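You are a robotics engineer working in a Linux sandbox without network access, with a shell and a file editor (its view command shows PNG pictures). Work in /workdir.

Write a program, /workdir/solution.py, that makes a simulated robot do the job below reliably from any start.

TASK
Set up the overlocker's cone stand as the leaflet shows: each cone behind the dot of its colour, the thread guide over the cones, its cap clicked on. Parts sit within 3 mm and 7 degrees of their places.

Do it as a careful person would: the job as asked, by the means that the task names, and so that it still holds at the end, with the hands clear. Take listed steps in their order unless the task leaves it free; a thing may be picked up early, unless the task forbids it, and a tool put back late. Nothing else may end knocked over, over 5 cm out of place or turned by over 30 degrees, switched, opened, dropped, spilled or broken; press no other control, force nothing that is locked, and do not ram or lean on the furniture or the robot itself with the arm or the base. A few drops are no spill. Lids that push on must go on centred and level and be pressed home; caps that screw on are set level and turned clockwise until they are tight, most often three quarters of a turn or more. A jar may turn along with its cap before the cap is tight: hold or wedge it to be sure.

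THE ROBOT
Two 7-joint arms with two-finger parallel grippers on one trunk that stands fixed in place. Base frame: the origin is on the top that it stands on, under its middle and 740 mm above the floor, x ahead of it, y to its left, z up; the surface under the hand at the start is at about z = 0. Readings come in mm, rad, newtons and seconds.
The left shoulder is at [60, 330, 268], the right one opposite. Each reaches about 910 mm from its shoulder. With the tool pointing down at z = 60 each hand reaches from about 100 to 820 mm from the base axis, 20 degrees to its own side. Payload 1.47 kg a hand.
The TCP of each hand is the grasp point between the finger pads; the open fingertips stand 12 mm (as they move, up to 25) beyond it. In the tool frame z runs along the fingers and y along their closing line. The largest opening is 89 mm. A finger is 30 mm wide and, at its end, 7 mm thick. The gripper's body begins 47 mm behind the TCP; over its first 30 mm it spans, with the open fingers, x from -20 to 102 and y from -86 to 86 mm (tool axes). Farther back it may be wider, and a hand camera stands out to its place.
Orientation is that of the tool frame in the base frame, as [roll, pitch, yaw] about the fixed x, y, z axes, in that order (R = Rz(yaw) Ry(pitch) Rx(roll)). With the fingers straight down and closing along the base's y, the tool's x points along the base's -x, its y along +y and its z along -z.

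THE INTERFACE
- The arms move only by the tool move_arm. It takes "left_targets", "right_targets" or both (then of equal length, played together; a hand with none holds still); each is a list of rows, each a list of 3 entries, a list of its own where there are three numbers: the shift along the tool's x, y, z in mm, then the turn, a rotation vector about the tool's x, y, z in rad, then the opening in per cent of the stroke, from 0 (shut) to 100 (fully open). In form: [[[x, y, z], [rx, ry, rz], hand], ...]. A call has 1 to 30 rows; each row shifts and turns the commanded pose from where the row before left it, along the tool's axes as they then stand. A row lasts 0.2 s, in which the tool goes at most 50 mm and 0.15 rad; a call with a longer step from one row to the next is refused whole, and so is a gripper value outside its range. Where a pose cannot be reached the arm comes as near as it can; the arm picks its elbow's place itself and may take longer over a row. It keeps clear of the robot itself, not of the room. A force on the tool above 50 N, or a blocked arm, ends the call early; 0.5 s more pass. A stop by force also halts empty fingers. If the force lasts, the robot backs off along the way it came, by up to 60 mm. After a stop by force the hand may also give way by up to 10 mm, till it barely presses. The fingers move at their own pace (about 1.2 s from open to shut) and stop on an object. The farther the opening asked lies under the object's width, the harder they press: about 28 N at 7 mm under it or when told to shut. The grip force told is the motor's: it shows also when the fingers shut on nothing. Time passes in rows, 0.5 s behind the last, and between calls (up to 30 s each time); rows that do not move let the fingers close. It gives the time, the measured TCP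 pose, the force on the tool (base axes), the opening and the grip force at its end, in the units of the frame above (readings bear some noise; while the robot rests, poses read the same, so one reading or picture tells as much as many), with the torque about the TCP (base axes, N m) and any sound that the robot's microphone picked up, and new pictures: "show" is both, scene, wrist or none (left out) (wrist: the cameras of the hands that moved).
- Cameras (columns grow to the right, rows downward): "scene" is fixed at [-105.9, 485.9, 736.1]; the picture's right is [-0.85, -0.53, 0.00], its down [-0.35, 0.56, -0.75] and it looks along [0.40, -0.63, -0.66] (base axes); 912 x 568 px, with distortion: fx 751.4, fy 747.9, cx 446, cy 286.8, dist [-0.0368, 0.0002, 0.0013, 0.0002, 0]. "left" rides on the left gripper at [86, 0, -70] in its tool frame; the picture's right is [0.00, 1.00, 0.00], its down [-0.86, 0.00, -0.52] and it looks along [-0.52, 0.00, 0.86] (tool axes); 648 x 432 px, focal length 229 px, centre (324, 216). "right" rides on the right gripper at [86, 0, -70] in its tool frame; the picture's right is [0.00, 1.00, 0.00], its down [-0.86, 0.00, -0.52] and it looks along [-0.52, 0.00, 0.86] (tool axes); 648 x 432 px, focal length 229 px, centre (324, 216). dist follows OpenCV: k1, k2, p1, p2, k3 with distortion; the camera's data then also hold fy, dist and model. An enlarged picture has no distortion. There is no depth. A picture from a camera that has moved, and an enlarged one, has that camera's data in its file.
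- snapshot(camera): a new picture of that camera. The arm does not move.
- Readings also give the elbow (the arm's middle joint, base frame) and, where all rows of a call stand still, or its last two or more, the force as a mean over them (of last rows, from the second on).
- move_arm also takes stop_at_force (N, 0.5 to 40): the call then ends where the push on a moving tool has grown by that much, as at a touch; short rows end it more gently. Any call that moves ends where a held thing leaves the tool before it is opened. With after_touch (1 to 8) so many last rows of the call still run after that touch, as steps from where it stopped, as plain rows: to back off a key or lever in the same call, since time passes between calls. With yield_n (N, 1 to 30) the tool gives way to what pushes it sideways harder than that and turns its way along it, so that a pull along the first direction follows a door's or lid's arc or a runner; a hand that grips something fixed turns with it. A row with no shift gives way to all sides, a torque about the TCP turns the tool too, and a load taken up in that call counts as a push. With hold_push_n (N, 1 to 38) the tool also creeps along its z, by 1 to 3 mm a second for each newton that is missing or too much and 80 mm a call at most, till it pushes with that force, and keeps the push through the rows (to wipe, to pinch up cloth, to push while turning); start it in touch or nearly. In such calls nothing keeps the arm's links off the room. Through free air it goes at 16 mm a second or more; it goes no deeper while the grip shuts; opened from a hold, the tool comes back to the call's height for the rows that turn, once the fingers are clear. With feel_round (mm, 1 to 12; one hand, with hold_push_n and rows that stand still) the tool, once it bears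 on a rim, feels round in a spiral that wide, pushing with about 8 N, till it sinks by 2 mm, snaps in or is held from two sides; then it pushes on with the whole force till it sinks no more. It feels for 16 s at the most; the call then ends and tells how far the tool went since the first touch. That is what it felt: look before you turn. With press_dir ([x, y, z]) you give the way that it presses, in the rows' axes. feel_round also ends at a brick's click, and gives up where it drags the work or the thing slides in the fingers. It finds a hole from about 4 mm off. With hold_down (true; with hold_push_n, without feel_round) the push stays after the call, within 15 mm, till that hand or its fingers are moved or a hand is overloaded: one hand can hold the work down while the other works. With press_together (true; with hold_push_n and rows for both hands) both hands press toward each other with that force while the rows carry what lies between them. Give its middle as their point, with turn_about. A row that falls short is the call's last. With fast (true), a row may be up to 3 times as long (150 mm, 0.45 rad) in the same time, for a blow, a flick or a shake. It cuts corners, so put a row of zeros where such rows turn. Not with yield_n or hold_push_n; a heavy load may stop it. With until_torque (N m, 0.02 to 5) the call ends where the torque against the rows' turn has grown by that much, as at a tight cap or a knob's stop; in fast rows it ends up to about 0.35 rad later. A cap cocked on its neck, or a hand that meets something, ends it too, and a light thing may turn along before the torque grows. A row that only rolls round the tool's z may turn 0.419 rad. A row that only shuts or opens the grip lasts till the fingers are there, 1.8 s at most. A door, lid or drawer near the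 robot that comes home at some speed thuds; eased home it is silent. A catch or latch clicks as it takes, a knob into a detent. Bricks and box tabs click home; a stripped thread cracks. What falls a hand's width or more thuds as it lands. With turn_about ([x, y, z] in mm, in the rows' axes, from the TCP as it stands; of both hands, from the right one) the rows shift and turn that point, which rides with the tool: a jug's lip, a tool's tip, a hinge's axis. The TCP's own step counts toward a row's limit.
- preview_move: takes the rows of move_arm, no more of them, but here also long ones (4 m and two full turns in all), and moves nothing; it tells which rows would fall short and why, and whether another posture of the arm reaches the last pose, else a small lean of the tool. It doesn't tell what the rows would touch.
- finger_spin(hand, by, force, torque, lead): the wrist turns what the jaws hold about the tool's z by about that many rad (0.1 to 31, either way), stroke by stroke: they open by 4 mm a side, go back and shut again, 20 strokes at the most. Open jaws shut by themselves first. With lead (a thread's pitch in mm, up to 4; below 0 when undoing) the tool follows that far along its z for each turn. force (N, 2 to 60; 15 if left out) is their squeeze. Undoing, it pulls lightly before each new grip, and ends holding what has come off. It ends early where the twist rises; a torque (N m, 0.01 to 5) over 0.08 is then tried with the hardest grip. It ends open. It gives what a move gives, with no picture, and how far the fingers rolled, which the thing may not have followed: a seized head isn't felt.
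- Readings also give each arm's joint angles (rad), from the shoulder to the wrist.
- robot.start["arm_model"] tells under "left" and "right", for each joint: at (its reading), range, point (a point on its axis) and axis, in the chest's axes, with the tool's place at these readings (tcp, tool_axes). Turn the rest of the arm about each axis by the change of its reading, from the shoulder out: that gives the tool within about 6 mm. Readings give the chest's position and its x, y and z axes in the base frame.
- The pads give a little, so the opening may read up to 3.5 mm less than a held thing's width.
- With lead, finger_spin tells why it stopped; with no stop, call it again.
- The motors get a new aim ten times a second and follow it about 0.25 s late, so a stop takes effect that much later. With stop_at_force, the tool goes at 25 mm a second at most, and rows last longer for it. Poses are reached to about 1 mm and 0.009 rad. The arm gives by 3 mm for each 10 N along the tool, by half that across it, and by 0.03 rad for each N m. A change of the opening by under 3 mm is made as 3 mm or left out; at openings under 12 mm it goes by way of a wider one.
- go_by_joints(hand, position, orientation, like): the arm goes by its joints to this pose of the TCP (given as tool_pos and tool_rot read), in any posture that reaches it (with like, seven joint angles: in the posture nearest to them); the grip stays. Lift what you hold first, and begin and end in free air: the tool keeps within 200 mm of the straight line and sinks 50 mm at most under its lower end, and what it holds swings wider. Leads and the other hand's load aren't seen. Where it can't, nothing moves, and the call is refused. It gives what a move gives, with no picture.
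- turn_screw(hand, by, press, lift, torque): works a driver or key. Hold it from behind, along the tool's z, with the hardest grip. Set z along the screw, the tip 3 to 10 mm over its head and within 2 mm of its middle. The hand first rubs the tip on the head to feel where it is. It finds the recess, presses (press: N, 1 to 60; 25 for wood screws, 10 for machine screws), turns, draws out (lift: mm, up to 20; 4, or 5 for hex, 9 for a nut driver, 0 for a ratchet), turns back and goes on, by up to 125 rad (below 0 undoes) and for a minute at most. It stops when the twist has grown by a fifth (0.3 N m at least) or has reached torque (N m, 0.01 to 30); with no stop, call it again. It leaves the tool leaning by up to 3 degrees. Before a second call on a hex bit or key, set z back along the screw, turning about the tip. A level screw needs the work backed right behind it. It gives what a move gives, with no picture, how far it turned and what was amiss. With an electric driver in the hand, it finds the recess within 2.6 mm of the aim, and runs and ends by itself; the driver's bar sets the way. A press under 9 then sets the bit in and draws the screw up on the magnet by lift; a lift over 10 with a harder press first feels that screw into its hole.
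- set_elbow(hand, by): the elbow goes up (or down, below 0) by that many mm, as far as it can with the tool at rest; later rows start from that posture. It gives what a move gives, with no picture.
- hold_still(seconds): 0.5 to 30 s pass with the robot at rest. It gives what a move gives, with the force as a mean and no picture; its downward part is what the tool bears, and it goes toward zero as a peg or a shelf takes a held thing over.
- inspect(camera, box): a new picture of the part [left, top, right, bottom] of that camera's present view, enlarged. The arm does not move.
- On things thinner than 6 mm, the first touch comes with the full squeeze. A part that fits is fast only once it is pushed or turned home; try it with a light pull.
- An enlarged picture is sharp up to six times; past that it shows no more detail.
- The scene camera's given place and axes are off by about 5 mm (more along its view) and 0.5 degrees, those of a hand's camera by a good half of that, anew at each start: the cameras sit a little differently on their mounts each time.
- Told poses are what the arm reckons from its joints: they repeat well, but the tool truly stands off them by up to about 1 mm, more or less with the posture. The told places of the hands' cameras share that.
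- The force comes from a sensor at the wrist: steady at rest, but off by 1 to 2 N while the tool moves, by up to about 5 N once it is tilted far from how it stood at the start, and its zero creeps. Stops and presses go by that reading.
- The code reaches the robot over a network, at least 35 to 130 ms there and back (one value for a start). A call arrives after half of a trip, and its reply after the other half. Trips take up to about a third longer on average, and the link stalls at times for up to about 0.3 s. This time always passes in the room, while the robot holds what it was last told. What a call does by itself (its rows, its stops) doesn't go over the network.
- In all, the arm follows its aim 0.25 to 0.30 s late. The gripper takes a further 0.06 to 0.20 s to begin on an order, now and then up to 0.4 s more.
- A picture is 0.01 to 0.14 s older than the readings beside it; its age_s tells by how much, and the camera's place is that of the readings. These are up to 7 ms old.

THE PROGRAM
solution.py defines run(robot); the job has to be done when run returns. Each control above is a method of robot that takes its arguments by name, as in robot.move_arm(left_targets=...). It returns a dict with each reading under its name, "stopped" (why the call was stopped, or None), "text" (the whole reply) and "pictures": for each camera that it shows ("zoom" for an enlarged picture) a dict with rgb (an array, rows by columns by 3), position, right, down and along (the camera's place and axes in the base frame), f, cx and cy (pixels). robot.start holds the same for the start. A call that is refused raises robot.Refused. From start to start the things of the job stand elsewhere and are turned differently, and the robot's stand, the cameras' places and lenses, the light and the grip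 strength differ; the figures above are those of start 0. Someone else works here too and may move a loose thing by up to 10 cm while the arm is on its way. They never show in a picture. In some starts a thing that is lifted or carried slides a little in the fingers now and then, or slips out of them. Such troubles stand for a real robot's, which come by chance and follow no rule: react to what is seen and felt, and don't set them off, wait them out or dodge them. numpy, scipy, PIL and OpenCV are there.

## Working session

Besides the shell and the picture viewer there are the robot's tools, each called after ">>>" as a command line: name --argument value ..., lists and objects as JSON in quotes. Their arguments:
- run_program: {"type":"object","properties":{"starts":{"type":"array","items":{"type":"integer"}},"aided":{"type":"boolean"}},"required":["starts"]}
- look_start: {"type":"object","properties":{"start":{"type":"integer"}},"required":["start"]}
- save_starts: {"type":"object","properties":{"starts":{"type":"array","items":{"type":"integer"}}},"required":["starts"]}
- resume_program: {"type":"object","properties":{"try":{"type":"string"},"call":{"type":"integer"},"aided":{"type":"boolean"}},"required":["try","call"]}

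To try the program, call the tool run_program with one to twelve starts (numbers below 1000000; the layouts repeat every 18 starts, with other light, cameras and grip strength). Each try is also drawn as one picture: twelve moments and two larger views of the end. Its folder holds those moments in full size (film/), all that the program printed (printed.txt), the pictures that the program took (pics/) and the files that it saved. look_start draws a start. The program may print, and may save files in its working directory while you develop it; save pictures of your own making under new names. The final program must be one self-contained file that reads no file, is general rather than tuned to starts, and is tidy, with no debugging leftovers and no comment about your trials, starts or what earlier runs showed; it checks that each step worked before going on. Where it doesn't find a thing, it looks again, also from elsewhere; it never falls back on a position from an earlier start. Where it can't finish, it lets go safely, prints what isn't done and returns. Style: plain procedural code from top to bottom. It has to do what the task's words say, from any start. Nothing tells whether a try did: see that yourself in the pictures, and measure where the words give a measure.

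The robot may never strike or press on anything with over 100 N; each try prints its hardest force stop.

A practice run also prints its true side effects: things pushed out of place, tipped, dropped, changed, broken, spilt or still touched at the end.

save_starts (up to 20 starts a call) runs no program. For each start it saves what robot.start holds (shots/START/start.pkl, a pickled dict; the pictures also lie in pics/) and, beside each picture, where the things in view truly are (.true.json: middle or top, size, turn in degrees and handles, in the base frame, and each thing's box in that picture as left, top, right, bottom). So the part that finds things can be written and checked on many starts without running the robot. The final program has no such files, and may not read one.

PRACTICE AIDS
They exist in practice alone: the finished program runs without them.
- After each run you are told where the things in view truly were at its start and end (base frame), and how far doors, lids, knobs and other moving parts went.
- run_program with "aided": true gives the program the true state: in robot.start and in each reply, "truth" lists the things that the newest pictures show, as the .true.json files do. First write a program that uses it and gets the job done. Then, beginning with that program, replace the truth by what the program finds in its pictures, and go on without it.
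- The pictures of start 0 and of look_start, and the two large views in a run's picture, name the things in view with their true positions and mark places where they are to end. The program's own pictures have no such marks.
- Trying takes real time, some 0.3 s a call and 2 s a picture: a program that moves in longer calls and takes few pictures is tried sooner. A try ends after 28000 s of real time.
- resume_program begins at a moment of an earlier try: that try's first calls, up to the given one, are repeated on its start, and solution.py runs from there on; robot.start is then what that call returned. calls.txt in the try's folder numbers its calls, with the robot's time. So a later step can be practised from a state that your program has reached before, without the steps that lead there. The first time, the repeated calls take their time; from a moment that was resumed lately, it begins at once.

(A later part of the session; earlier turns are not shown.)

View /workdir/tmp/leaf.png

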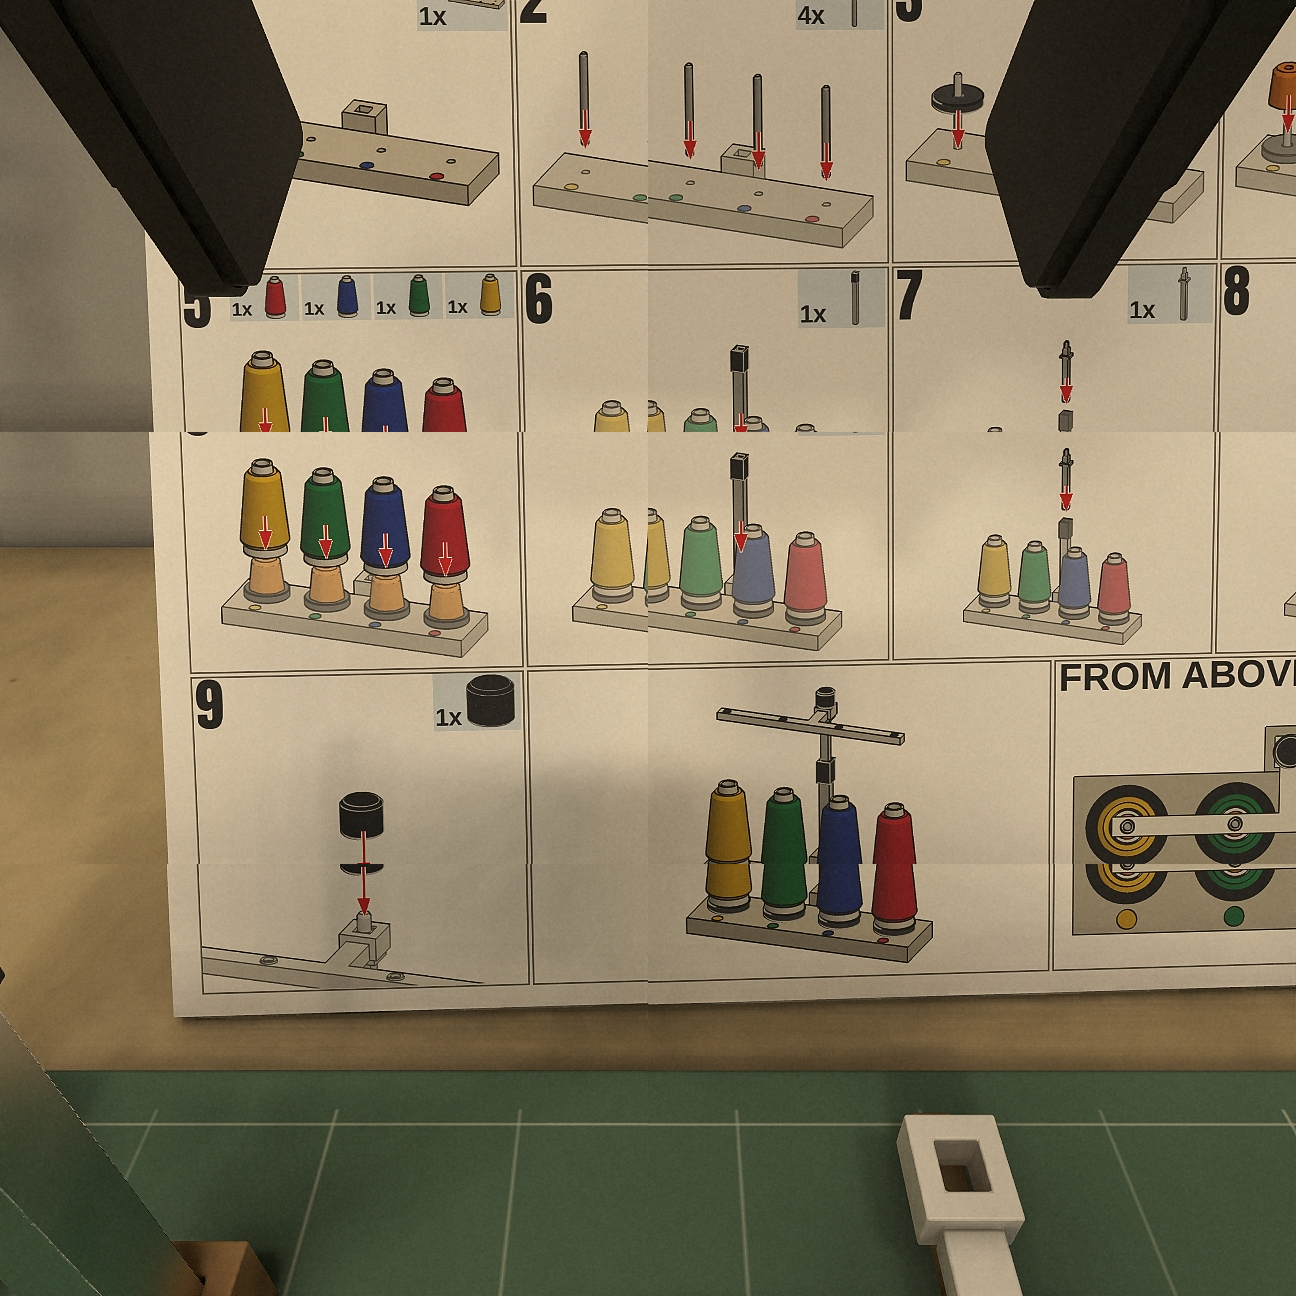

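View /workdir/runs/002_start0/film.png

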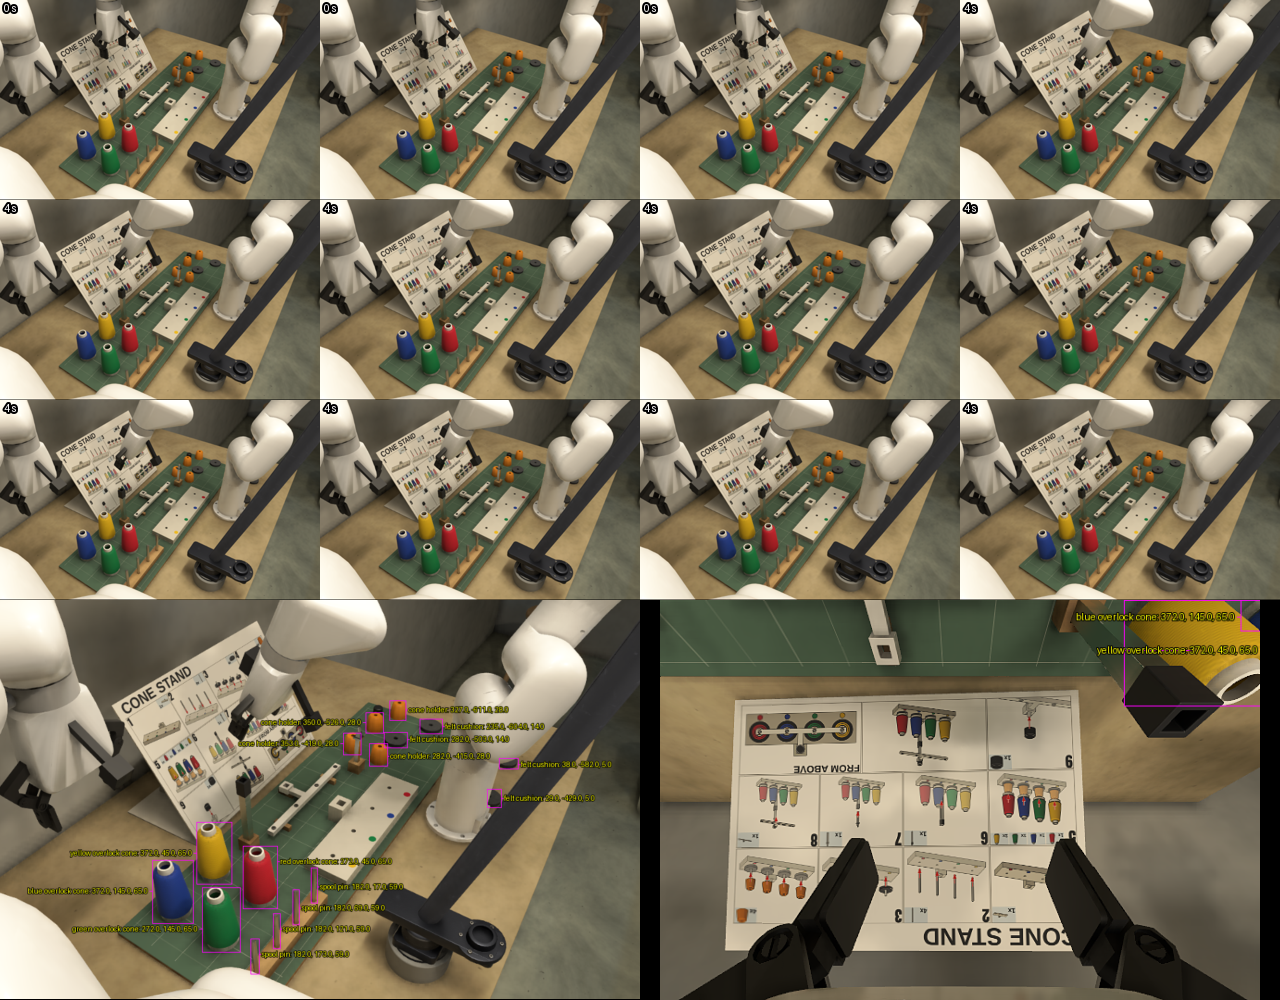

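```bash
cd /workdir; mkdir -p dev; cat > dev/xlib.py <<'E'
import numpy as np, cv2, pickle
from scipy.spatial.transform import Rotation as Ro
D=np.diag([-1.,1,-1])
S={}
CAMP=np.array([86.,0,-70]); _a=np.arctan2(0.518,0.8554)
CAMR=np.array([[0,1,0],[-np.cos(_a),0,-np.sin(_a)],[-np.sin(_a),0,np.cos(_a)]]).T
def Rz(a): return Ro.from_euler('z',a).as_matrix()
def Ry(a): return Ro.from_euler('y',a).as_matrix()
def Rx(a): return Ro.from_euler('x',a).as_matrix()
def init(robot):
    S['robot']=robot; S['r']=robot.start; S['g']={'left':100,'right':100}; S['n']=0
def pose(h):
    r=S['r']
    return np.array(r[h+'_tool_pos'],float), Ro.from_euler('xyz',r[h+'_tool_rot']).as_matrix()
def brief(h,tag=''):
    r=S['r']
    print(tag,h,'t',r['time'],r[h+'_tool_pos'],r[h+'_tool_rot'],'F',r[h+'_contact_force'],'T',r[h+'_wrist_torque'],'w',r[h+'_grip_width'],r[h+'_gripper_force'],'STOP',r['stopped'],{k:v for k,v in r.items() if not k.startswith(('left','right','chest')) and k not in('time','text','pictures','truth','stopped','arm_model')})
def go(h,p,R=None,g=None,step=45,**kw):
    p=np.array(p,float)
    p0,R0=pose(h)
    if R is None: R=R0
    if g is not None: S['g'][h]=g
    rv=Ro.from_matrix(R0.T@R).as_rotvec()
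    n=int(max(np.linalg.norm(p-p0)/step,np.linalg.norm(rv)/0.14))+1
    rows=[];Rc=R0
    for i in range(n):
        rows.append([[float(x) for x in Rc.T@(p-p0)/n],[float(x) for x in rv/n],S['g'][h]]); Rc=Rc@Ro.from_rotvec(rv/n).as_matrix()
    for i in range(0,n,30):
        S['r']=S['robot'].move_arm(**{h+'_targets':rows[i:i+30]},**kw)
    brief(h,'go %s'%np.round(p,1))
    return S['r']
def grip(h,g):
    S['g'][h]=g
    S['r']=S['robot'].move_arm(**{h+'_targets':[[[0,0,0],[0,0,0],g]]})
    brief(h,'grip')
def still(t=0.5):
    S['r']=S['robot'].hold_still(seconds=t)
def save(n,p,h=None):
    cv2.imwrite(n+'.png',p['rgb'][...,::-1])
    d=dict(p); d['r']={k:v for k,v in S['r'].items() if k not in('pictures','truth')}
    pickle.dump(d,open(n+'.pkl','wb'))
def snap(h,n):
    s=S['robot'].snapshot(camera=h); save(n,s['pictures'][h]); return s
def zoom(h,P,size,n):
    p,R=pose(h)
    c=(R@CAMR).T@(np.array(P,float)-p-R@CAMP)
    u,v=324+228.8*c[0]/c[2],216+228.8*c[1]/c[2]
    hh=min(216,max(36,228.8*size/2/c[2])); ww=hh*1.5
    u=np.clip(u,ww,648-ww); v=np.clip(v,hh,432-hh)
    s=S['robot'].inspect(camera=h,box=[int(u-ww),int(v-hh),int(u+ww),int(v+hh)])
    save(n,s['pictures']['zoom']); return s
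def campose(h,C,R):
    "tool pose so that camera is at C with tool rotation R"
    return np.array(C,float)-R@CAMP
E
cat > dev/x1.py <<'E'
def run(robot):
    init(robot)
    h='right'
    R=Ry(0.5)@D
    go(h,[330,-170,300],R); still(); s=snap(h,'top'); print(s['truth'])
    go(h,campose(h,[240,-170,230],R),R); still(); s=snap(h,'plate'); print(s['truth'])
    zoom(h,[230,-90,25],120,'plateA'); zoom(h,[230,-250,25],120,'plateB'); zoom(h,[280,-170,35],60,'sock')
    zoom(h,[350,-110,25],120,'guideA');zoom(h,[350,-250,25],120,'guideB');zoom(h,[380,-180,25],60,'guideS')
    go(h,[250,-200,230],R)
    R=Rz(-np.pi/2)@D
    go(h,[290,-250,200],R)
    go(h,[307,-260,130],R); still(); s=snap(h,'thin'); print(s['truth'])
    zoom(h,[307,-355,110],50,'thinA');zoom(h,[307,-355,50],100,'thinB')
    zoom(h,[282,-415,30],70,'holder')
    go(h,[307,-260,250],R)
    R=Rz(-np.pi/2)@Ry(0.3)@D
    go(h,[300,-520,120],R); still(); s=snap(h,'loose'); print(s['truth'])
    zoom(h,[282,-503,19],70,'felt'); zoom(h,[350,-526,30],70,'holder2'); zoom(h,[380,-600,20],100,'cap')
    go(h,[300,-520,280],D)
    h='left'
    R=Rz(-np.pi/2)@D
    go(h,[357,100,260],R)
    go(h,[357,60,220],R);still(); s=snap(h,'thick'); print(s['truth'])
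    zoom(h,[357,-35,160],60,'thickA'); zoom(h,[357,-35,40],100,'thickB'); zoom(h,[372,45,121],60,'coneA')
    go(h,[200,200,260],R)
    go(h,[182,260,120],R); still();s=snap(h,'pins'); print(s['truth'])
    zoom(h,[182,173,100],40,'pinA'); zoom(h,[182,173,25],60,'pinB'); zoom(h,[272,145,60],150,'coneB')
E
cat dev/xlib.py dev/x1.py > solution.py
```

```text
(no output)
```

>>> run_program --starts '[0]' --aided true

```text
start 0: the program ran to its end; ended at 35 s after 42 calls; force stops 0; side effects: none; picture: runs/003_start0/film.png
truly, at the start (base frame, mm): spool pin middle [182.0, 173.0, 59.0], turned -90.0 degrees; felt cushion middle [29.0, -429.0, 5.0], turned -20.0 degrees; cone holder middle [282.0, -415.0, 28.0], turned -90.0 degrees; yellow overlock cone middle [372.0, 45.0, 65.0], turned -90.0 degrees; spool pin middle [182.0, 121.0, 59.0], turned -90.0 degrees; felt cushion middle [38.0, -582.0, 5.0], turned 135.0 degrees; cone holder middle [327.0, -611.0, 28.0], turned -95.0 degrees; green overlock cone middle [272.0, 145.0, 65.0], turned -90.0 degrees; spool pin middle [182.0, 69.0, 59.0], turned -90.0 degrees; felt cushion middle [235.0, -604.0, 14.0], turned -71.0 degrees; cone holder middle [353.0, -419.0, 28.0], turned -76.0 degrees; blue overlock cone middle [372.0, 145.0, 65.0], turned -90.0 degrees; spool pin middle [182.0, 17.0, 59.0], turned -90.0 degrees; felt cushion middle [282.0, -503.0, 14.0], turned -90.0 degrees; cone holder middle [350.0, -526.0, 28.0], turned -109.0 degrees; red overlock cone middle [272.0, 45.0, 65.0], turned -90.0 degrees
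truly, at the end (base frame, mm): spool pin middle [182.0, 173.0, 59.0], turned -90.0 degrees; felt cushion middle [29.0, -429.0, 5.0], turned -20.0 degrees; cone holder middle [282.0, -415.0, 28.0], turned -90.0 degrees; yellow overlock cone middle [372.0, 45.0, 65.0], turned -90.0 degrees; spool pin middle [182.0, 121.0, 59.0], turned -90.0 degrees; felt cushion middle [38.0, -582.0, 5.0], turned 135.0 degrees; cone holder middle [327.0, -611.0, 28.0], turned -95.0 degrees; green overlock cone middle [272.0, 145.0, 65.0], turned -90.0 degrees; spool pin middle [182.0, 69.0, 59.0], turned -90.0 degrees; felt cushion middle [235.0, -604.0, 14.0], turned -71.0 degrees; cone holder middle [353.0, -419.0, 28.0], turned -76.0 degrees; blue overlock cone middle [372.0, 145.0, 65.0], turned -90.0 degrees; spool pin middle [182.0, 17.0, 59.0], turned -90.0 degrees; felt cushion middle [282.0, -503.0, 14.0], turned -90.0 degrees; cone holder middle [350.0, -526.0, 28.0], turned -109.0 degrees; red overlock cone middle [272.0, 45.0, 65.0], turned -90.0 degrees
0. 260.] left t 31.9 [200.9, 200.3, 259.4] [3.137, 0.003, 1.573] F [-0.1, 0.3, 0.1] T [-0.03, -0.03, 0.0] w 88.8 0.0 STOP None {}
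go [182. 260. 120.] left t 33.4 [184.5, 249.8, 143.6] [-3.136, -0.005, 1.571] F [0.2, 0.4, -0.2] T [-0.05, 0.02, 0.0] w 88.8 0.0 STOP None {}
[{'name': 'spool pin', 'centre': [182.0, 173.0, 59.0], 'size': [8.0, 8.0, 100.0], 'yaw': -90.0, 'tilt': 0, 'foot_top_z': [9.0, 109.0]}, {'name': 'felt cushion', 'centre': [29.0, -429.0, 5.0], 'size': [54.0, 54.0, 10.0], 'yaw': -20.0, 'tilt': 0, 'foot_top_z': [0.0, 10.0]}, {'name': 'cone holder', 'centre': [282.0, -415.0, 28.0], 'size': [42.0, 42.0, 38.0], 'yaw': -90.0, 'tilt': 0, 'foot_top_z': [9.0, 47.0]}, {'name': 'yellow overlock cone', 'centre': [372.0, 45.0, 65.0], 'size': [58.0, 58.0, 112.0], 'yaw': -90.0, 'tilt': 0, 'foot_top_z': [9.0, 121.0]}, {'name': 'spool pin', 'centre': [182.0, 121.0, 59.0], 'size': [8.0, 8.0, 100.0], 'yaw': -90.0, 'tilt': 0, 'foot_top_z': [9.0, 109.0]}, {'name': 'felt cushion', 'centre': [38.0, -582.0, 5.0], 'size': [54.0, 54.0, 10.0], 'yaw': 135.0, 'tilt': 0, 'foot_top_z': [0.0, 10.0]}, {'name': 'cone holder', 'centre': [327.0, -611.0, 28.0], 'size': [42.0, 42.0, 38.0], 'yaw': -95.0, 'tilt': 0, 'foot_top_z': [9.0, 47.0]}, {'name': 'green overlock cone', 'centre': [272.0, 145.0, 65.0], 'size': [58.0, 58.0, 112.0], 'yaw': -90.0, 'tilt': 0, 'foot_top_z': [9.0, 121.0]}, {'name': 'spool pin', 'centre': [182.0, 69.0, 59.0], 'size': [8.0, 8.0, 100.0], 'yaw': -90.0, 'tilt': 0, 'foot_top_z': [9.0, 109.0]}, {'name': 'felt cushion', 'centre': [235.0, -604.0, 14.0], 'size': [54.0, 54.0, 10.0], 'yaw': -71.0, 'tilt': 0, 'foot_top_z': [9.0, 19.0]}, {'name': 'cone holder', 'centre': [353.0, -419.0, 28.0], 'size': [42.0, 42.0, 38.0], 'yaw': -76.0, 'tilt': 0, 'foot_top_z': [9.0, 47.0]}, {'name': 'blue overlock cone', 'centre': [372.0, 145.0, 65.0], 'size': [58.0, 58.0, 112.0], 'yaw': -90.0, 'tilt': 0, 'foot_top_z': [9.0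, 121.0]}, {'name': 'spool pin', 'centre': [182.0, 17.0, 59.0], 'size': [8.0, 8.0, 100.0], 'yaw': -90.0, 'tilt': 0, 'foot_top_z': [9.0, 109.0]}, {'name': 'felt cushion', 'centre': [282.0, -503.0, 14.0], 'size': [54.0, 54.0, 10.0], 'yaw': -90.0, 'tilt': 0, 'foot_top_z': [9.0, 19.0]}, {'name': 'cone holder', 'centre': [350.0, -526.0, 28.0], 'size': [42.0, 42.0, 38.0], 'yaw': -109.0, 'tilt': 0, 'foot_top_z': [9.0, 47.0]}, {'name': 'red overlock cone', 'centre': [272.0, 45.0, 65.0], 'size': [58.0, 58.0, 112.0], 'yaw': -90.0, 'tilt': 0, 'foot_top_z': [9.0, 121.0]}]
```

```bash
cd /workdir; grep '^go' runs/003_start0/printed.txt | cut -c1-150; python3 - <<'E'
import re,ast
seen={}
for l in open('runs/003_start0/printed.txt'):
    if l.startswith('[{'):
        for t in ast.literal_eval(l):
            if t['name'] not in seen: seen[t['name']]=1; print(t)
E
cat > dev/mont.py <<'E'
import sys,cv2,numpy as np
def mont(files,out,cols=2,scale=1.0):
    ims=[]
    for f in files:
        im=cv2.imread(f)
        im=cv2.resize(im,(int(648*scale),int(432*scale)),interpolation=cv2.INTER_AREA)
        cv2.putText(im,f.split('/')[-1][:-4],(5,20),0,0.6,(0,255,255),2); ims.append(im)
    while len(ims)%cols: ims.append(ims[0]*0)
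    cv2.imwrite(out,np.vstack([np.hstack(ims[i:i+cols]) for i in range(0,len(ims),cols)]))
if __name__=='__main__':
    d=sys.argv[1]; cols=int(sys.argv[2]); sc=float(sys.argv[3])
    mont([f'{d}/{n}.png' for n in sys.argv[4:]],'/workdir/tmp/m.png',cols,sc)
E
python3 dev/mont.py runs/003_start0 3 1 plate plateA sock guideA guideS thin thinA thinB holder; cp tmp/m.png tmp/m1.png;  python3 dev/mont.py runs/003_start0 3 1 loose felt cap thickA thickB coneA pinA pinB coneB
```

```text
go [ 330. -170.  300.] right t 1.5 [329.7, -170.0, 300.4] [3.141, -0.494, -3.141] F [0.6, -0.2, 0.2] T [0.03, 0.06, -0.02] w 88.8 0.0 STOP None {}
go [ 281.9 -170.   127.3] right t 4.3 [281.1, -170.3, 127.5] [-3.141, -0.503, -3.14] F [0.2, -0.1, 0.0] T [0.01, 0.02, 0.0] w 88.8 0.1 STOP None {}
go [ 250. -200.  230.] right t 7.9 [250.1, -199.9, 229.3] [3.141, -0.499, 3.141] F [0.3, -0.1, 0.1] T [0.01, 0.03, 0.0] w 88.8 0.1 STOP None {}
go [ 290. -250.  200.] right t 11.0 [290.6, -250.3, 200.4] [-3.134, 0.0, 1.566] F [0.0, -0.2, 0.0] T [0.03, 0.0, 0.01] w 88.8 0.1 STOP None {}
go [ 307. -260.  130.] right t 12.2 [306.3, -259.2, 129.8] [-3.14, 0.004, 1.578] F [-0.1, -0.2, -0.3] T [0.04, -0.01, 0.0] w 88.8 0.1 STOP None {}
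go [ 307. -260.  250.] right t 15.3 [307.6, -260.8, 250.1] [3.14, -0.003, 1.571] F [0.3, 0.0, 0.1] T [-0.01, 0.04, 0.0] w 88.8 0.0 STOP None {}
go [ 300. -520.  120.] right t 18.2 [299.2, -519.1, 120.6] [3.138, -0.297, 1.571] F [-0.1, -0.3, -0.2] T [0.05, 0.0, -0.01] w 88.8 0.0 STOP None {}
go [ 300. -520.  280.] right t 23.9 [300.3, -521.3, 279.2] [-3.14, -0.002, 3.14] F [0.1, -0.1, -0.1] T [0.02, 0.02, -0.01] w 88.8 0.0 STOP None {}
go [357. 100. 260.] left t 27.0 [356.8, 100.0, 259.3] [-3.14, 0.002, 1.572] F [-0.5, 0.2, -0.1] T [-0.02, -0.06, 0.0] w 88.8 0.0 STOP None {}
go [357.  60. 220.] left t 28.1 [356.4, 59.9, 219.9] [-3.14, -0.004, 1.573] F [-0.2, 0.2, -0.1] T [-0.04, -0.03, 0.0] w 88.8 0.1 STOP None {}
go [200. 200. 260.] left t 31.9 [200.9, 200.3, 259.4] [3.137, 0.003, 1.573] F [-0.1, 0.3, 0.1] T [-0.03, -0.03, 0.0] w 88.8 0.0 STOP None {}
go [182. 260. 120.] left t 33.4 [184.5, 249.8, 143.6] [-3.136, -0.005, 1.571] F [0.2, 0.4, -0.2] T [-0.05, 0.02, 0.0] w 88.8 0.0 STOP None {}
{'name': 'spool pin', 'centre': [182.0, 173.0, 59.0], 'size': [8.0, 8.0, 100.0], 'yaw': -90.0, 'tilt': 0, 'foot_top_z': [9.0, 109.0]}
{'name': 'felt cushion', 'centre': [29.0, -429.0, 5.0], 'size': [54.0, 54.0, 10.0], 'yaw': -20.0, 'tilt': 0, 'foot_top_z': [0.0, 10.0]}
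{'name': 'cone holder', 'centre': [282.0, -415.0, 28.0], 'size': [42.0, 42.0, 38.0], 'yaw': -90.0, 'tilt': 0, 'foot_top_z': [9.0, 47.0]}
{'name': 'yellow overlock cone', 'centre': [372.0, 45.0, 65.0], 'size': [58.0, 58.0, 112.0], 'yaw': -90.0, 'tilt': 0, 'foot_top_z': [9.0, 121.0]}
{'name': 'green overlock cone', 'centre': [272.0, 145.0, 65.0], 'size': [58.0, 58.0, 112.0], 'yaw': -90.0, 'tilt': 0, 'foot_top_z': [9.0, 121.0]}
{'name': 'blue overlock cone', 'centre': [372.0, 145.0, 65.0], 'size': [58.0, 58.0, 112.0], 'yaw': -90.0, 'tilt': 0, 'foot_top_z': [9.0, 121.0]}
{'name': 'red overlock cone', 'centre': [272.0, 45.0, 65.0], 'size': [58.0, 58.0, 112.0], 'yaw': -90.0, 'tilt': 0, 'foot_top_z': [9.0, 121.0]}
```

View /workdir/tmp/m1.png

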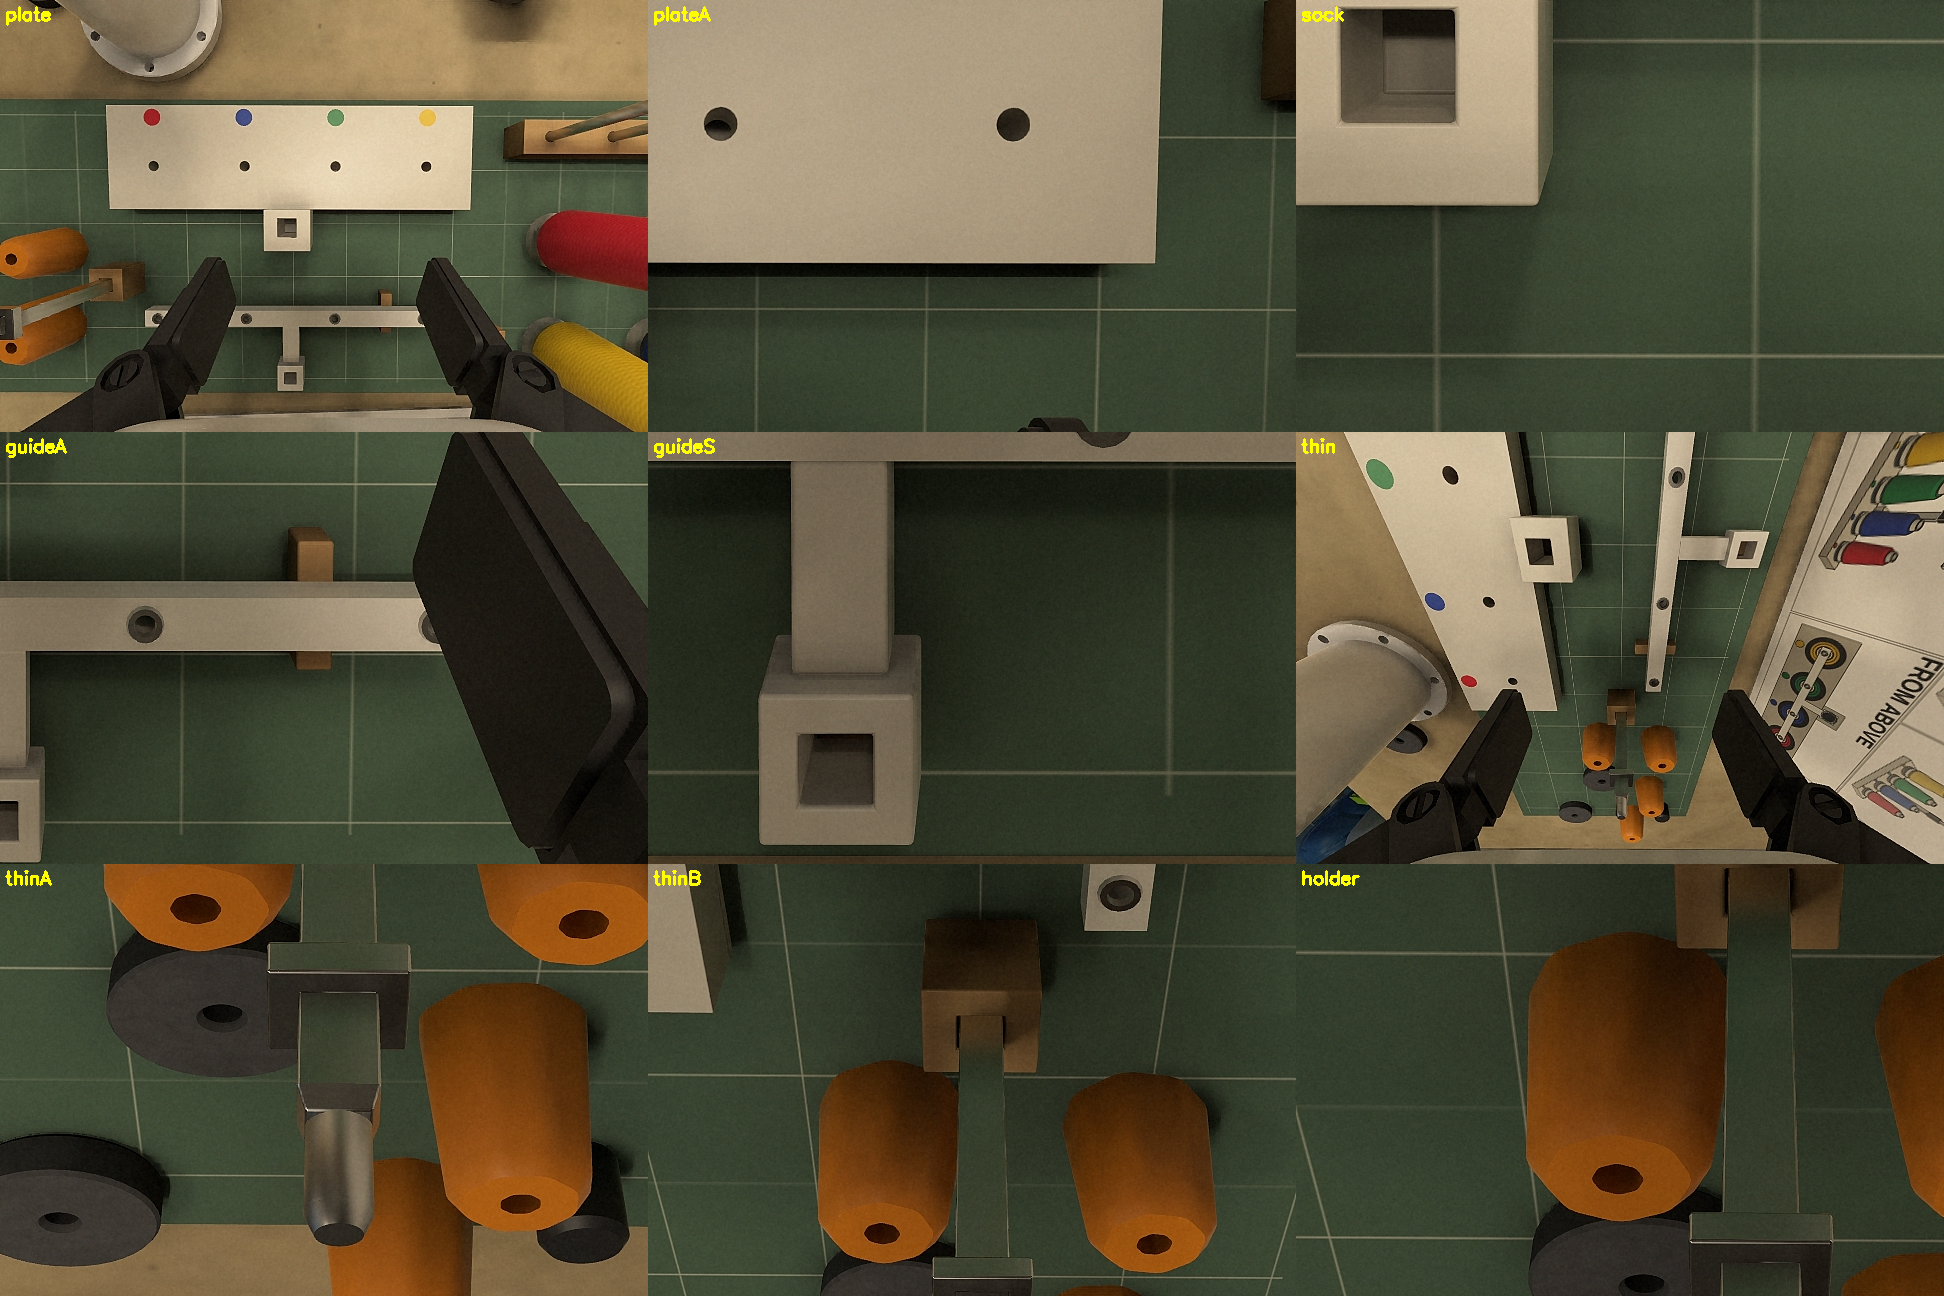

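View /workdir/tmp/m.png

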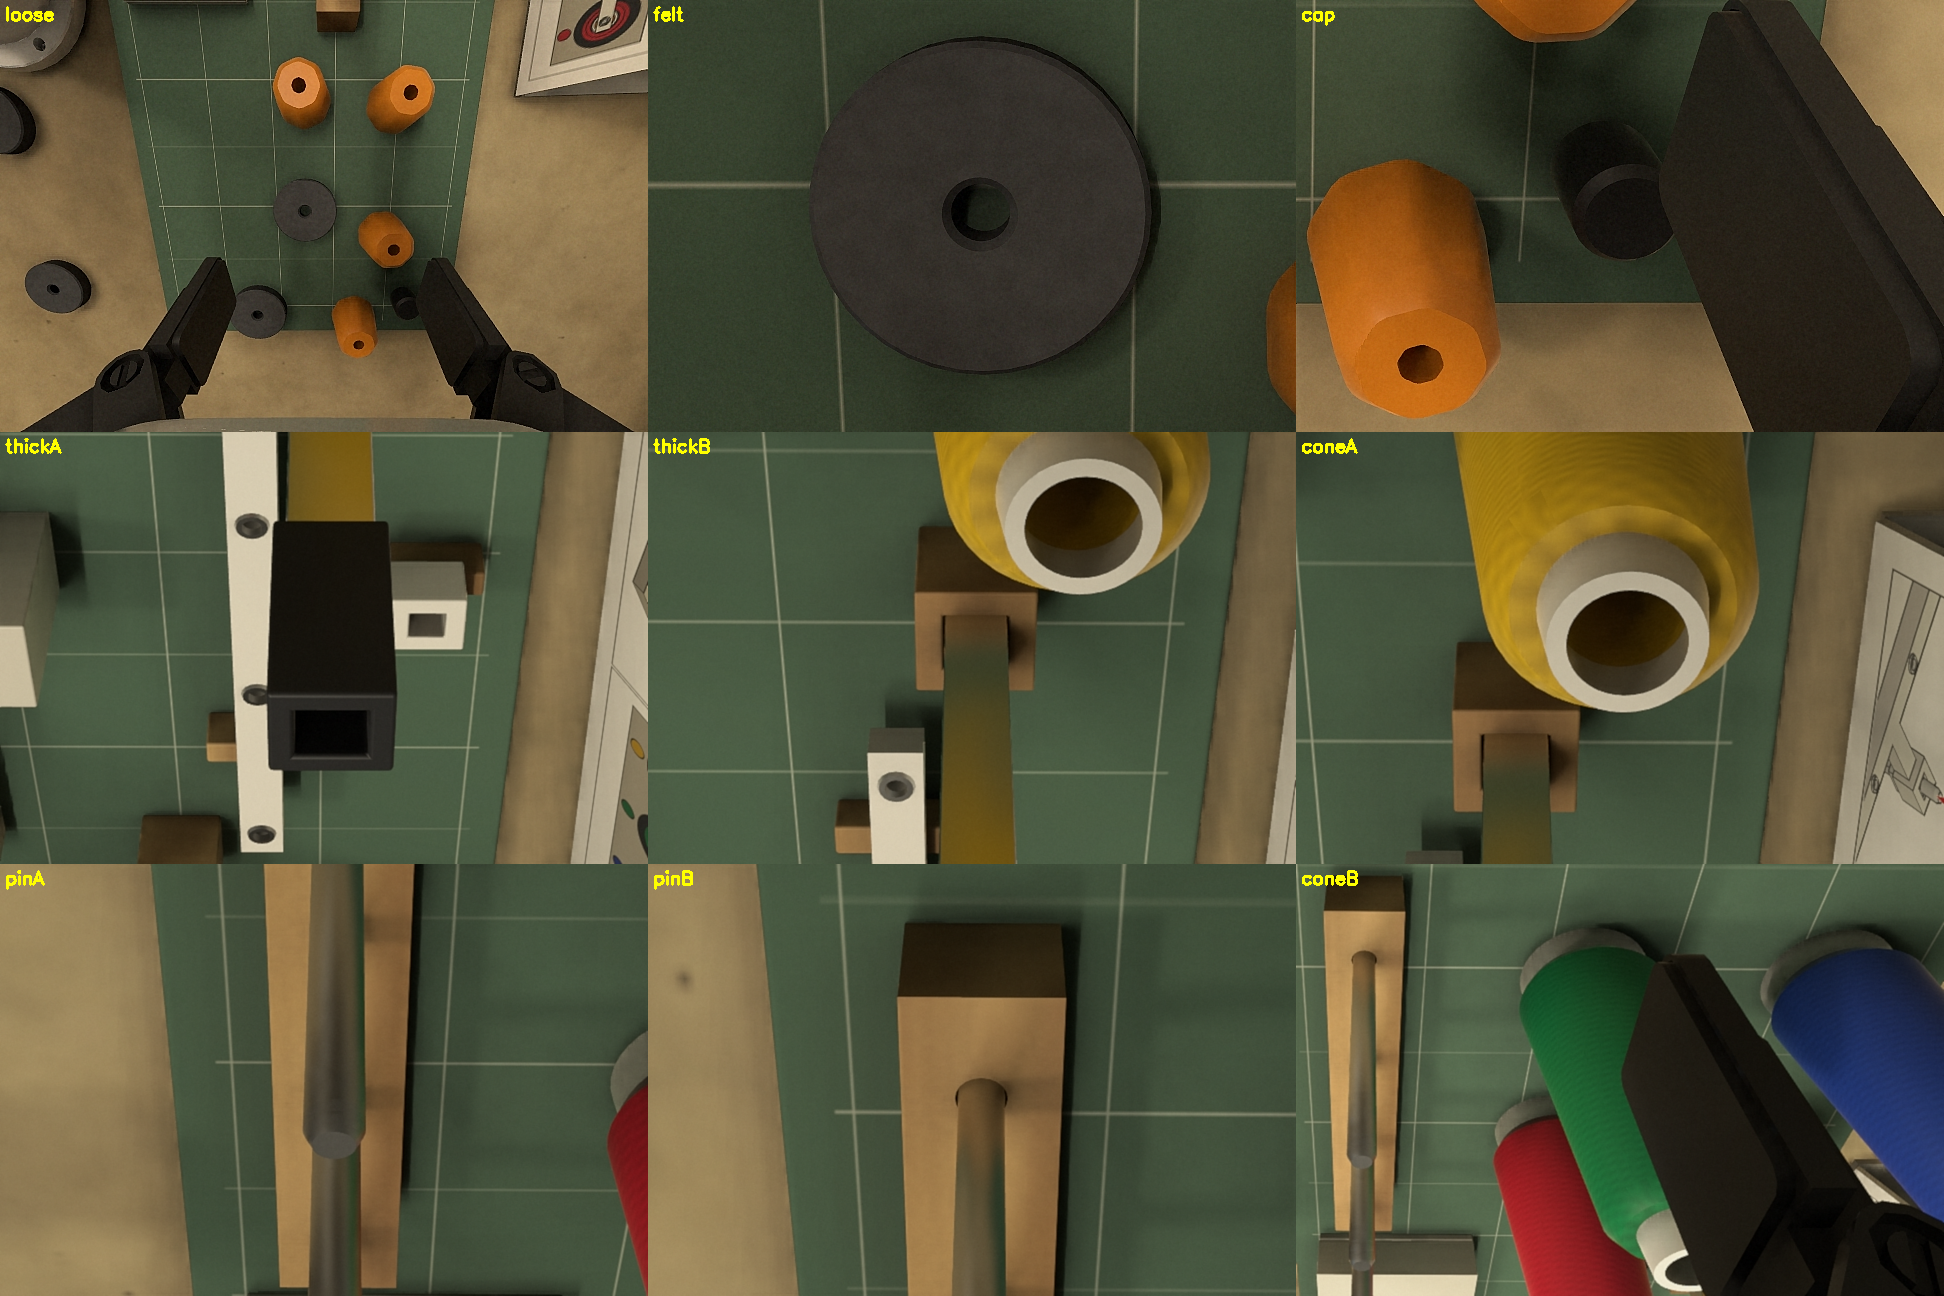

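```bash
cd /workdir; cat > dev/kin.py <<'E'
import numpy as np,pickle
from scipy.spatial.transform import Rotation as Ro
s=pickle.load(open('/workdir/shots/0/start.pkl','rb'))
def fk(h,q,full=False):
    m=s['arm_model'][h]
    R=np.eye(3);t=np.zeros(3);pts=[];axs=[]
    for i in range(7):
        p=R@np.array(m['point'][i])+t;a=R@np.array(m['axis'][i]);a/=np.linalg.norm(a)
        pts.append(p+[0,0,268]);axs.append(a)
        Q=Ro.from_rotvec(a*(q[i]-m['at'][i])).as_matrix()
        R=Q@R;t=Q@(t-p)+p
    out=R@np.array(m['tcp'])+t+[0,0,268],R@np.array(m['tool_axes']).T
    return out+(np.array(pts),np.array(axs)) if full else out
if __name__=='__main__':
    np.set_printoptions(precision=2,suppress=True)
    for h in('left','right'):
        p,R,pts,axs=fk(h,np.zeros(7),True); print(h,p,R,pts,axs,sep='\n')
E
python3 dev/kin.py; python3 - <<'E'
import pickle,glob
for i in range(18):
    s=pickle.load(open(f'/workdir/shots/{i}/start.pkl','rb'))
    print(i,s['left_joint angles'],s['right_joint angles'],s['pictures']['left']['f'],s['pictures']['right']['f'],s['arm_model']['right']['point'][0])
for f in ['plate','thin','loose','thick','pins']:
    d=pickle.load(open(f'/workdir/runs/003_start0/{f}.pkl','rb'))['r']
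    print(f,d['left_joint angles'],d['right_joint angles'])
print(d['text'])
E
```

```text
left
[ -40.98  330.19 1150.22]
[[-1. -0.  0.]
 [ 0. -1.  0.]
 [ 0.  0.  1.]]
[[  60.    330.    268.  ]
 [  60.    330.    268.  ]
 [  60.04  330.01  560.96]
 [ 112.51  329.98  560.98]
 [  34.99  330.06  903.43]
 [  34.99  330.06  903.43]
 [ -40.99  330.09 1000.42]]
[[ 0.  0. -1.]
 [ 0.  1.  0.]
 [-0. -0. -1.]
 [ 0.  1. -0.]
 [-0. -0. -1.]
 [ 0.  1. -0.]
 [-0. -0. -1.]]
right
[ -41.01 -330.07 1150.34]
[[-1.  0. -0.]
 [-0. -1. -0.]
 [-0. -0.  1.]]
[[  60.   -330.    268.  ]
 [  60.   -330.    268.  ]
 [  59.99 -329.95  561.01]
 [ 112.51 -329.97  561.03]
 [  35.03 -330.01  903.52]
 [  35.03 -330.01  903.52]
 [ -40.99 -330.03 1000.54]]
[[ 0.  0.  1.]
 [ 0.  1.  0.]
 [ 0. -0.  1.]
 [-0.  1. -0.]
 [-0. -0.  1.]
 [-0.  1.  0.]
 [-0. -0.  1.]]
0 [1.445, -0.644, -0.871, 2.206, -0.485, 1.405, -2.37] [0.641, -0.112, -0.131, 2.065, -0.017, 1.185, -2.627] 228.8 228.8 [60.0, -330.0, 0.0]
1 [0.651, -0.417, -0.295, 2.25, -0.122, 1.295, -2.726] [1.026, -0.393, -0.354, 2.016, -0.134, 1.496, -2.435] 228.8 228.8 [60.0, -330.0, 0.0]
2 [-0.972, -0.318, 0.531, 2.147, 0.166, 1.278, 2.628] [0.749, 0.077, 0.112, 1.766, -0.009, 1.3, -2.279] 228.8 228.8 [60.0, -330.0, 0.0]
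3 [0.796, -0.483, -0.218, 2.199, -0.101, 1.417, -2.522] [1.093, -0.457, -0.428, 2.164, -0.187, 1.401, -2.405] 228.8 228.8 [60.0, -330.0, 0.0]
4 [1.058, -0.644, -0.412, 2.168, -0.244, 1.578, -2.421] [0.782, -0.262, -0.119, 1.962, -0.031, 1.44, -2.471] 228.8 228.8 [60.0, -330.0, 0.0]
5 [1.215, -0.407, -0.703, 2.138, -0.267, 1.33, -2.524] [0.749, -0.133, -0.246, 2.086, -0.035, 1.187, -2.623] 228.8 228.8 [60.0, -330.0, 0.0]
6 [-1.016, -0.349, 0.524, 2.194, 0.18, 1.258, 2.566] [0.763, 0.035, 0.07, 1.738, -0.003, 1.368, -2.309] 228.8 228.8 [60.0, -330.0, 0.0]
7 [0.841, -0.483, -0.442, 2.171, -0.202, 1.417, -2.663] [0.534, -0.11, -0.023, 2.023, -0.005, 1.227, -2.627] 228.8 228.8 [60.0, -330.0, 0.0]
8 [1.417, -0.588, -0.792, 2.019, -0.407, 1.56, -2.419] [0.761, -0.304, -0.12, 2.075, -0.037, 1.368, -2.489] 228.8 228.8 [60.0, -330.0, 0.0]
9 [0.866, -0.476, -0.269, 2.224, -0.124, 1.381, -2.492] [0.532, -0.077, -0.007, 2.044, 0.0, 1.176, -2.618] 228.8 228.8 [60.0, -330.0, 0.0]
10 [1.066, -0.621, -0.419, 2.176, -0.239, 1.545, -2.416] [0.531, -0.096, -0.016, 2.044, -0.005, 1.19, -2.623] 228.8 228.8 [60.0, -330.0, 0.0]
11 [-0.894, -0.415, 0.335, 2.03, 0.133, 1.508, 2.548] [0.75, 0.035, 0.079, 1.836, -0.003, 1.269, -2.311] 228.8 228.8 [60.0, -330.0, 0.0]
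12 [1.449, -0.646, -0.812, 2.061, -0.45, 1.56, -2.388] [1.068, -0.367, -0.393, 2.142, -0.141, 1.342, -2.412] 228.8 228.8 [60.0, -330.0, 0.0]
13 [1.651, -0.78, -1.007, 2.234, -0.644, 1.429, -2.227] [1.086, -0.384, -0.405, 2.094, -0.152, 1.401, -2.409] 228.8 228.8 [60.0, -330.0, 0.0]
14 [-0.726, -0.272, 0.323, 2.231, 0.093, 1.173, 2.688] [0.468, 0.157, 0.237, 1.756, -0.038, 1.232, -2.426] 228.8 228.8 [60.0, -330.0, 0.0]
15 [-0.918, -0.625, 0.621, 2.276, 0.353, 1.407, 2.69] [0.763, -0.241, -0.093, 1.998, -0.023, 1.382, -2.464] 228.8 228.8 [60.0, -330.0, 0.0]
16 [-0.698, -0.354, 0.162, 2.054, 0.056, 1.44, 2.59] [0.756, 0.349, 0.08, 1.428, -0.028, 1.365, -2.306] 228.8 228.8 [60.0, -330.0, 0.0]
17 [1.426, -0.737, -0.798, 2.133, -0.501, 1.573, -2.367] [1.087, -0.403, -0.417, 2.164, -0.164, 1.351, -2.407] 228.8 228.8 [60.0, -330.0, 0.0]
plate [1.445, -0.644, -0.871, 2.206, -0.485, 1.405, -2.37] [0.614, -0.145, -0.159, 2.499, 0.202, 1.246, -2.791]
thin [1.445, -0.644, -0.871, 2.206, -0.485, 1.405, -2.37] [0.145, -0.648, 0.152, 2.899, 0.112, 0.888, -1.384]
loose [1.445, -0.644, -0.871, 2.206, -0.485, 1.405, -2.37] [-0.04, -0.314, -0.761, 2.601, 0.003, 0.976, -2.328]
thick [2.573, -1.51, -1.047, 2.168, -1.204, 1.958, -3.023] [0.625, -1.082, -0.824, 2.36, -0.71, 1.662, -3.061]
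pins [1.77, -2.023, -0.829, 3.0, -0.88, 2.119, -3.06] [0.625, -1.082, -0.824, 2.36, -0.709, 1.662, -3.061]
time: 34.6
left_tool_pos: [184.8, 249.8, 143.9]
left_tool_rot: [-3.136, -0.005, 1.571]
left_contact_force: [0.0, 0.4, -0.3]
left_mean force: [0.04, 0.26, -0.33]
left_wrist_torque: [-0.06, 0.0, 0.0]
left_grip_width: 88.8
left_gripper_force: 0.1
left_joint angles: [1.77, -2.023, -0.829, 3.0, -0.88, 2.119, -3.06]
left_elbow: [153.0, 595.9, 171.9]
right_tool_pos: [300.4, -520.5, 278.9]
right_tool_rot: [-3.14, -0.002, 3.141]
right_contact_force: [0.1, 0.0, -0.2]
right_mean force: [0.05, 0.0, -0.18]
right_wrist_torque: [0.01, 0.02, -0.01]
right_grip_width: 88.8
right_gripper_force: 0.1
right_joint angles: [0.625, -1.082, -0.824, 2.36, -0.709, 1.662, -3.061]
right_elbow: [-113.9, -503.1, 437.0]
chest position: [0.1, -0.2, 268.1]
chest axes: [[1.0, 0.0, 0.0], [0.0, 1.0, 0.0], [0.0, 0.0, 1.0]]
```

```bash
cd /workdir; cat >> dev/xlib.py <<'E'
import builtins
_log=open('log.txt','w')
def print(*a): builtins.print(*a,file=_log,flush=True)
def rows_to(h,pts):
    p0,R0=pose(h); rows=[]
    for p,R in pts:
        p=np.array(p,float)
        rows.append([[float(x) for x in R0.T@(p-p0)],[float(x) for x in Ro.from_matrix(R0.T@R).as_rotvec()],S['g'][h]]); p0,R0=p,R
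    return rows
def preview(h,pts):
    r=S['robot'].preview_move(**{h+'_targets':rows_to(h,pts)})
    return r
def joints(h,p,R,like=None):
    kw={} if like is None else {'like':[float(x) for x in like]}
    try:
        S['r']=S['robot'].go_by_joints(hand=h,position=[float(x) for x in p],orientation=[float(x) for x in Ro.from_matrix(R).as_euler('xyz')],**kw)
        brief(h,'joints %s'%np.round(p,1)); print('   q',S['r'][h+'_joint angles'],S['r'][h+'_elbow'])
        return True
    except S['robot'].Refused as e:
        print('refused',p,e); return False
E
cat > dev/x2.py <<'E'
def run(robot):
    init(robot)
    h='right'
    for c in ('scene','left','right'):
        s=robot.inspect(camera=c,box=[420,250,520,320]); print([t['name'] for t in s['truth']])
    s=robot.snapshot(camera='right'); print([t['name'] for t in s['truth']])
    # semantics of small steps
    go(h,[400,-200,260],D)
    for i in range(4): go(h,[400,-200,260],D)
    for i in range(3):
        S['r']=robot.move_arm(right_targets=[[[0,0,0],[0,0,0],100]]); brief(h,'zero')
    for i in range(4):
        S['r']=robot.move_arm(right_targets=[[[0.3,0,0],[0,0,0],100]]); brief(h,'x+.3')
    for i in range(4):
        S['r']=robot.move_arm(right_targets=[[[-0.3,0,0],[0,0,0],100]]); brief(h,'x-.3')
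    still(1); brief(h,'still')
    for yaw in (-0.8,-1.57,-2.3,-3.0):
        R=Rz(yaw)@D
        r=preview(h,[([300,-290,200],Rz(yaw/2)@D),([210,-290,200],R),([210,-290,120],R),([210,-290,35],R)]); print('red',yaw,r['text'],list(r.keys()))
    for yaw in (-1.9,-3.4,-5.0):
      for tilt in (0,0.2,0.4):
        a=np.arctan2(-99,-31)
        R=Rz(a)@Ry(tilt)@Rz(yaw-a)@D
        r=preview(h,[([250,-550,200],Rz(yaw/2)@D),([0,-560,150],R),([29,-429,100],R),([29,-429,15],R)]); print('felt',yaw,tilt,r['text'])
E
cat dev/xlib.py dev/x2.py > solution.py
```

```text
(no output)
```

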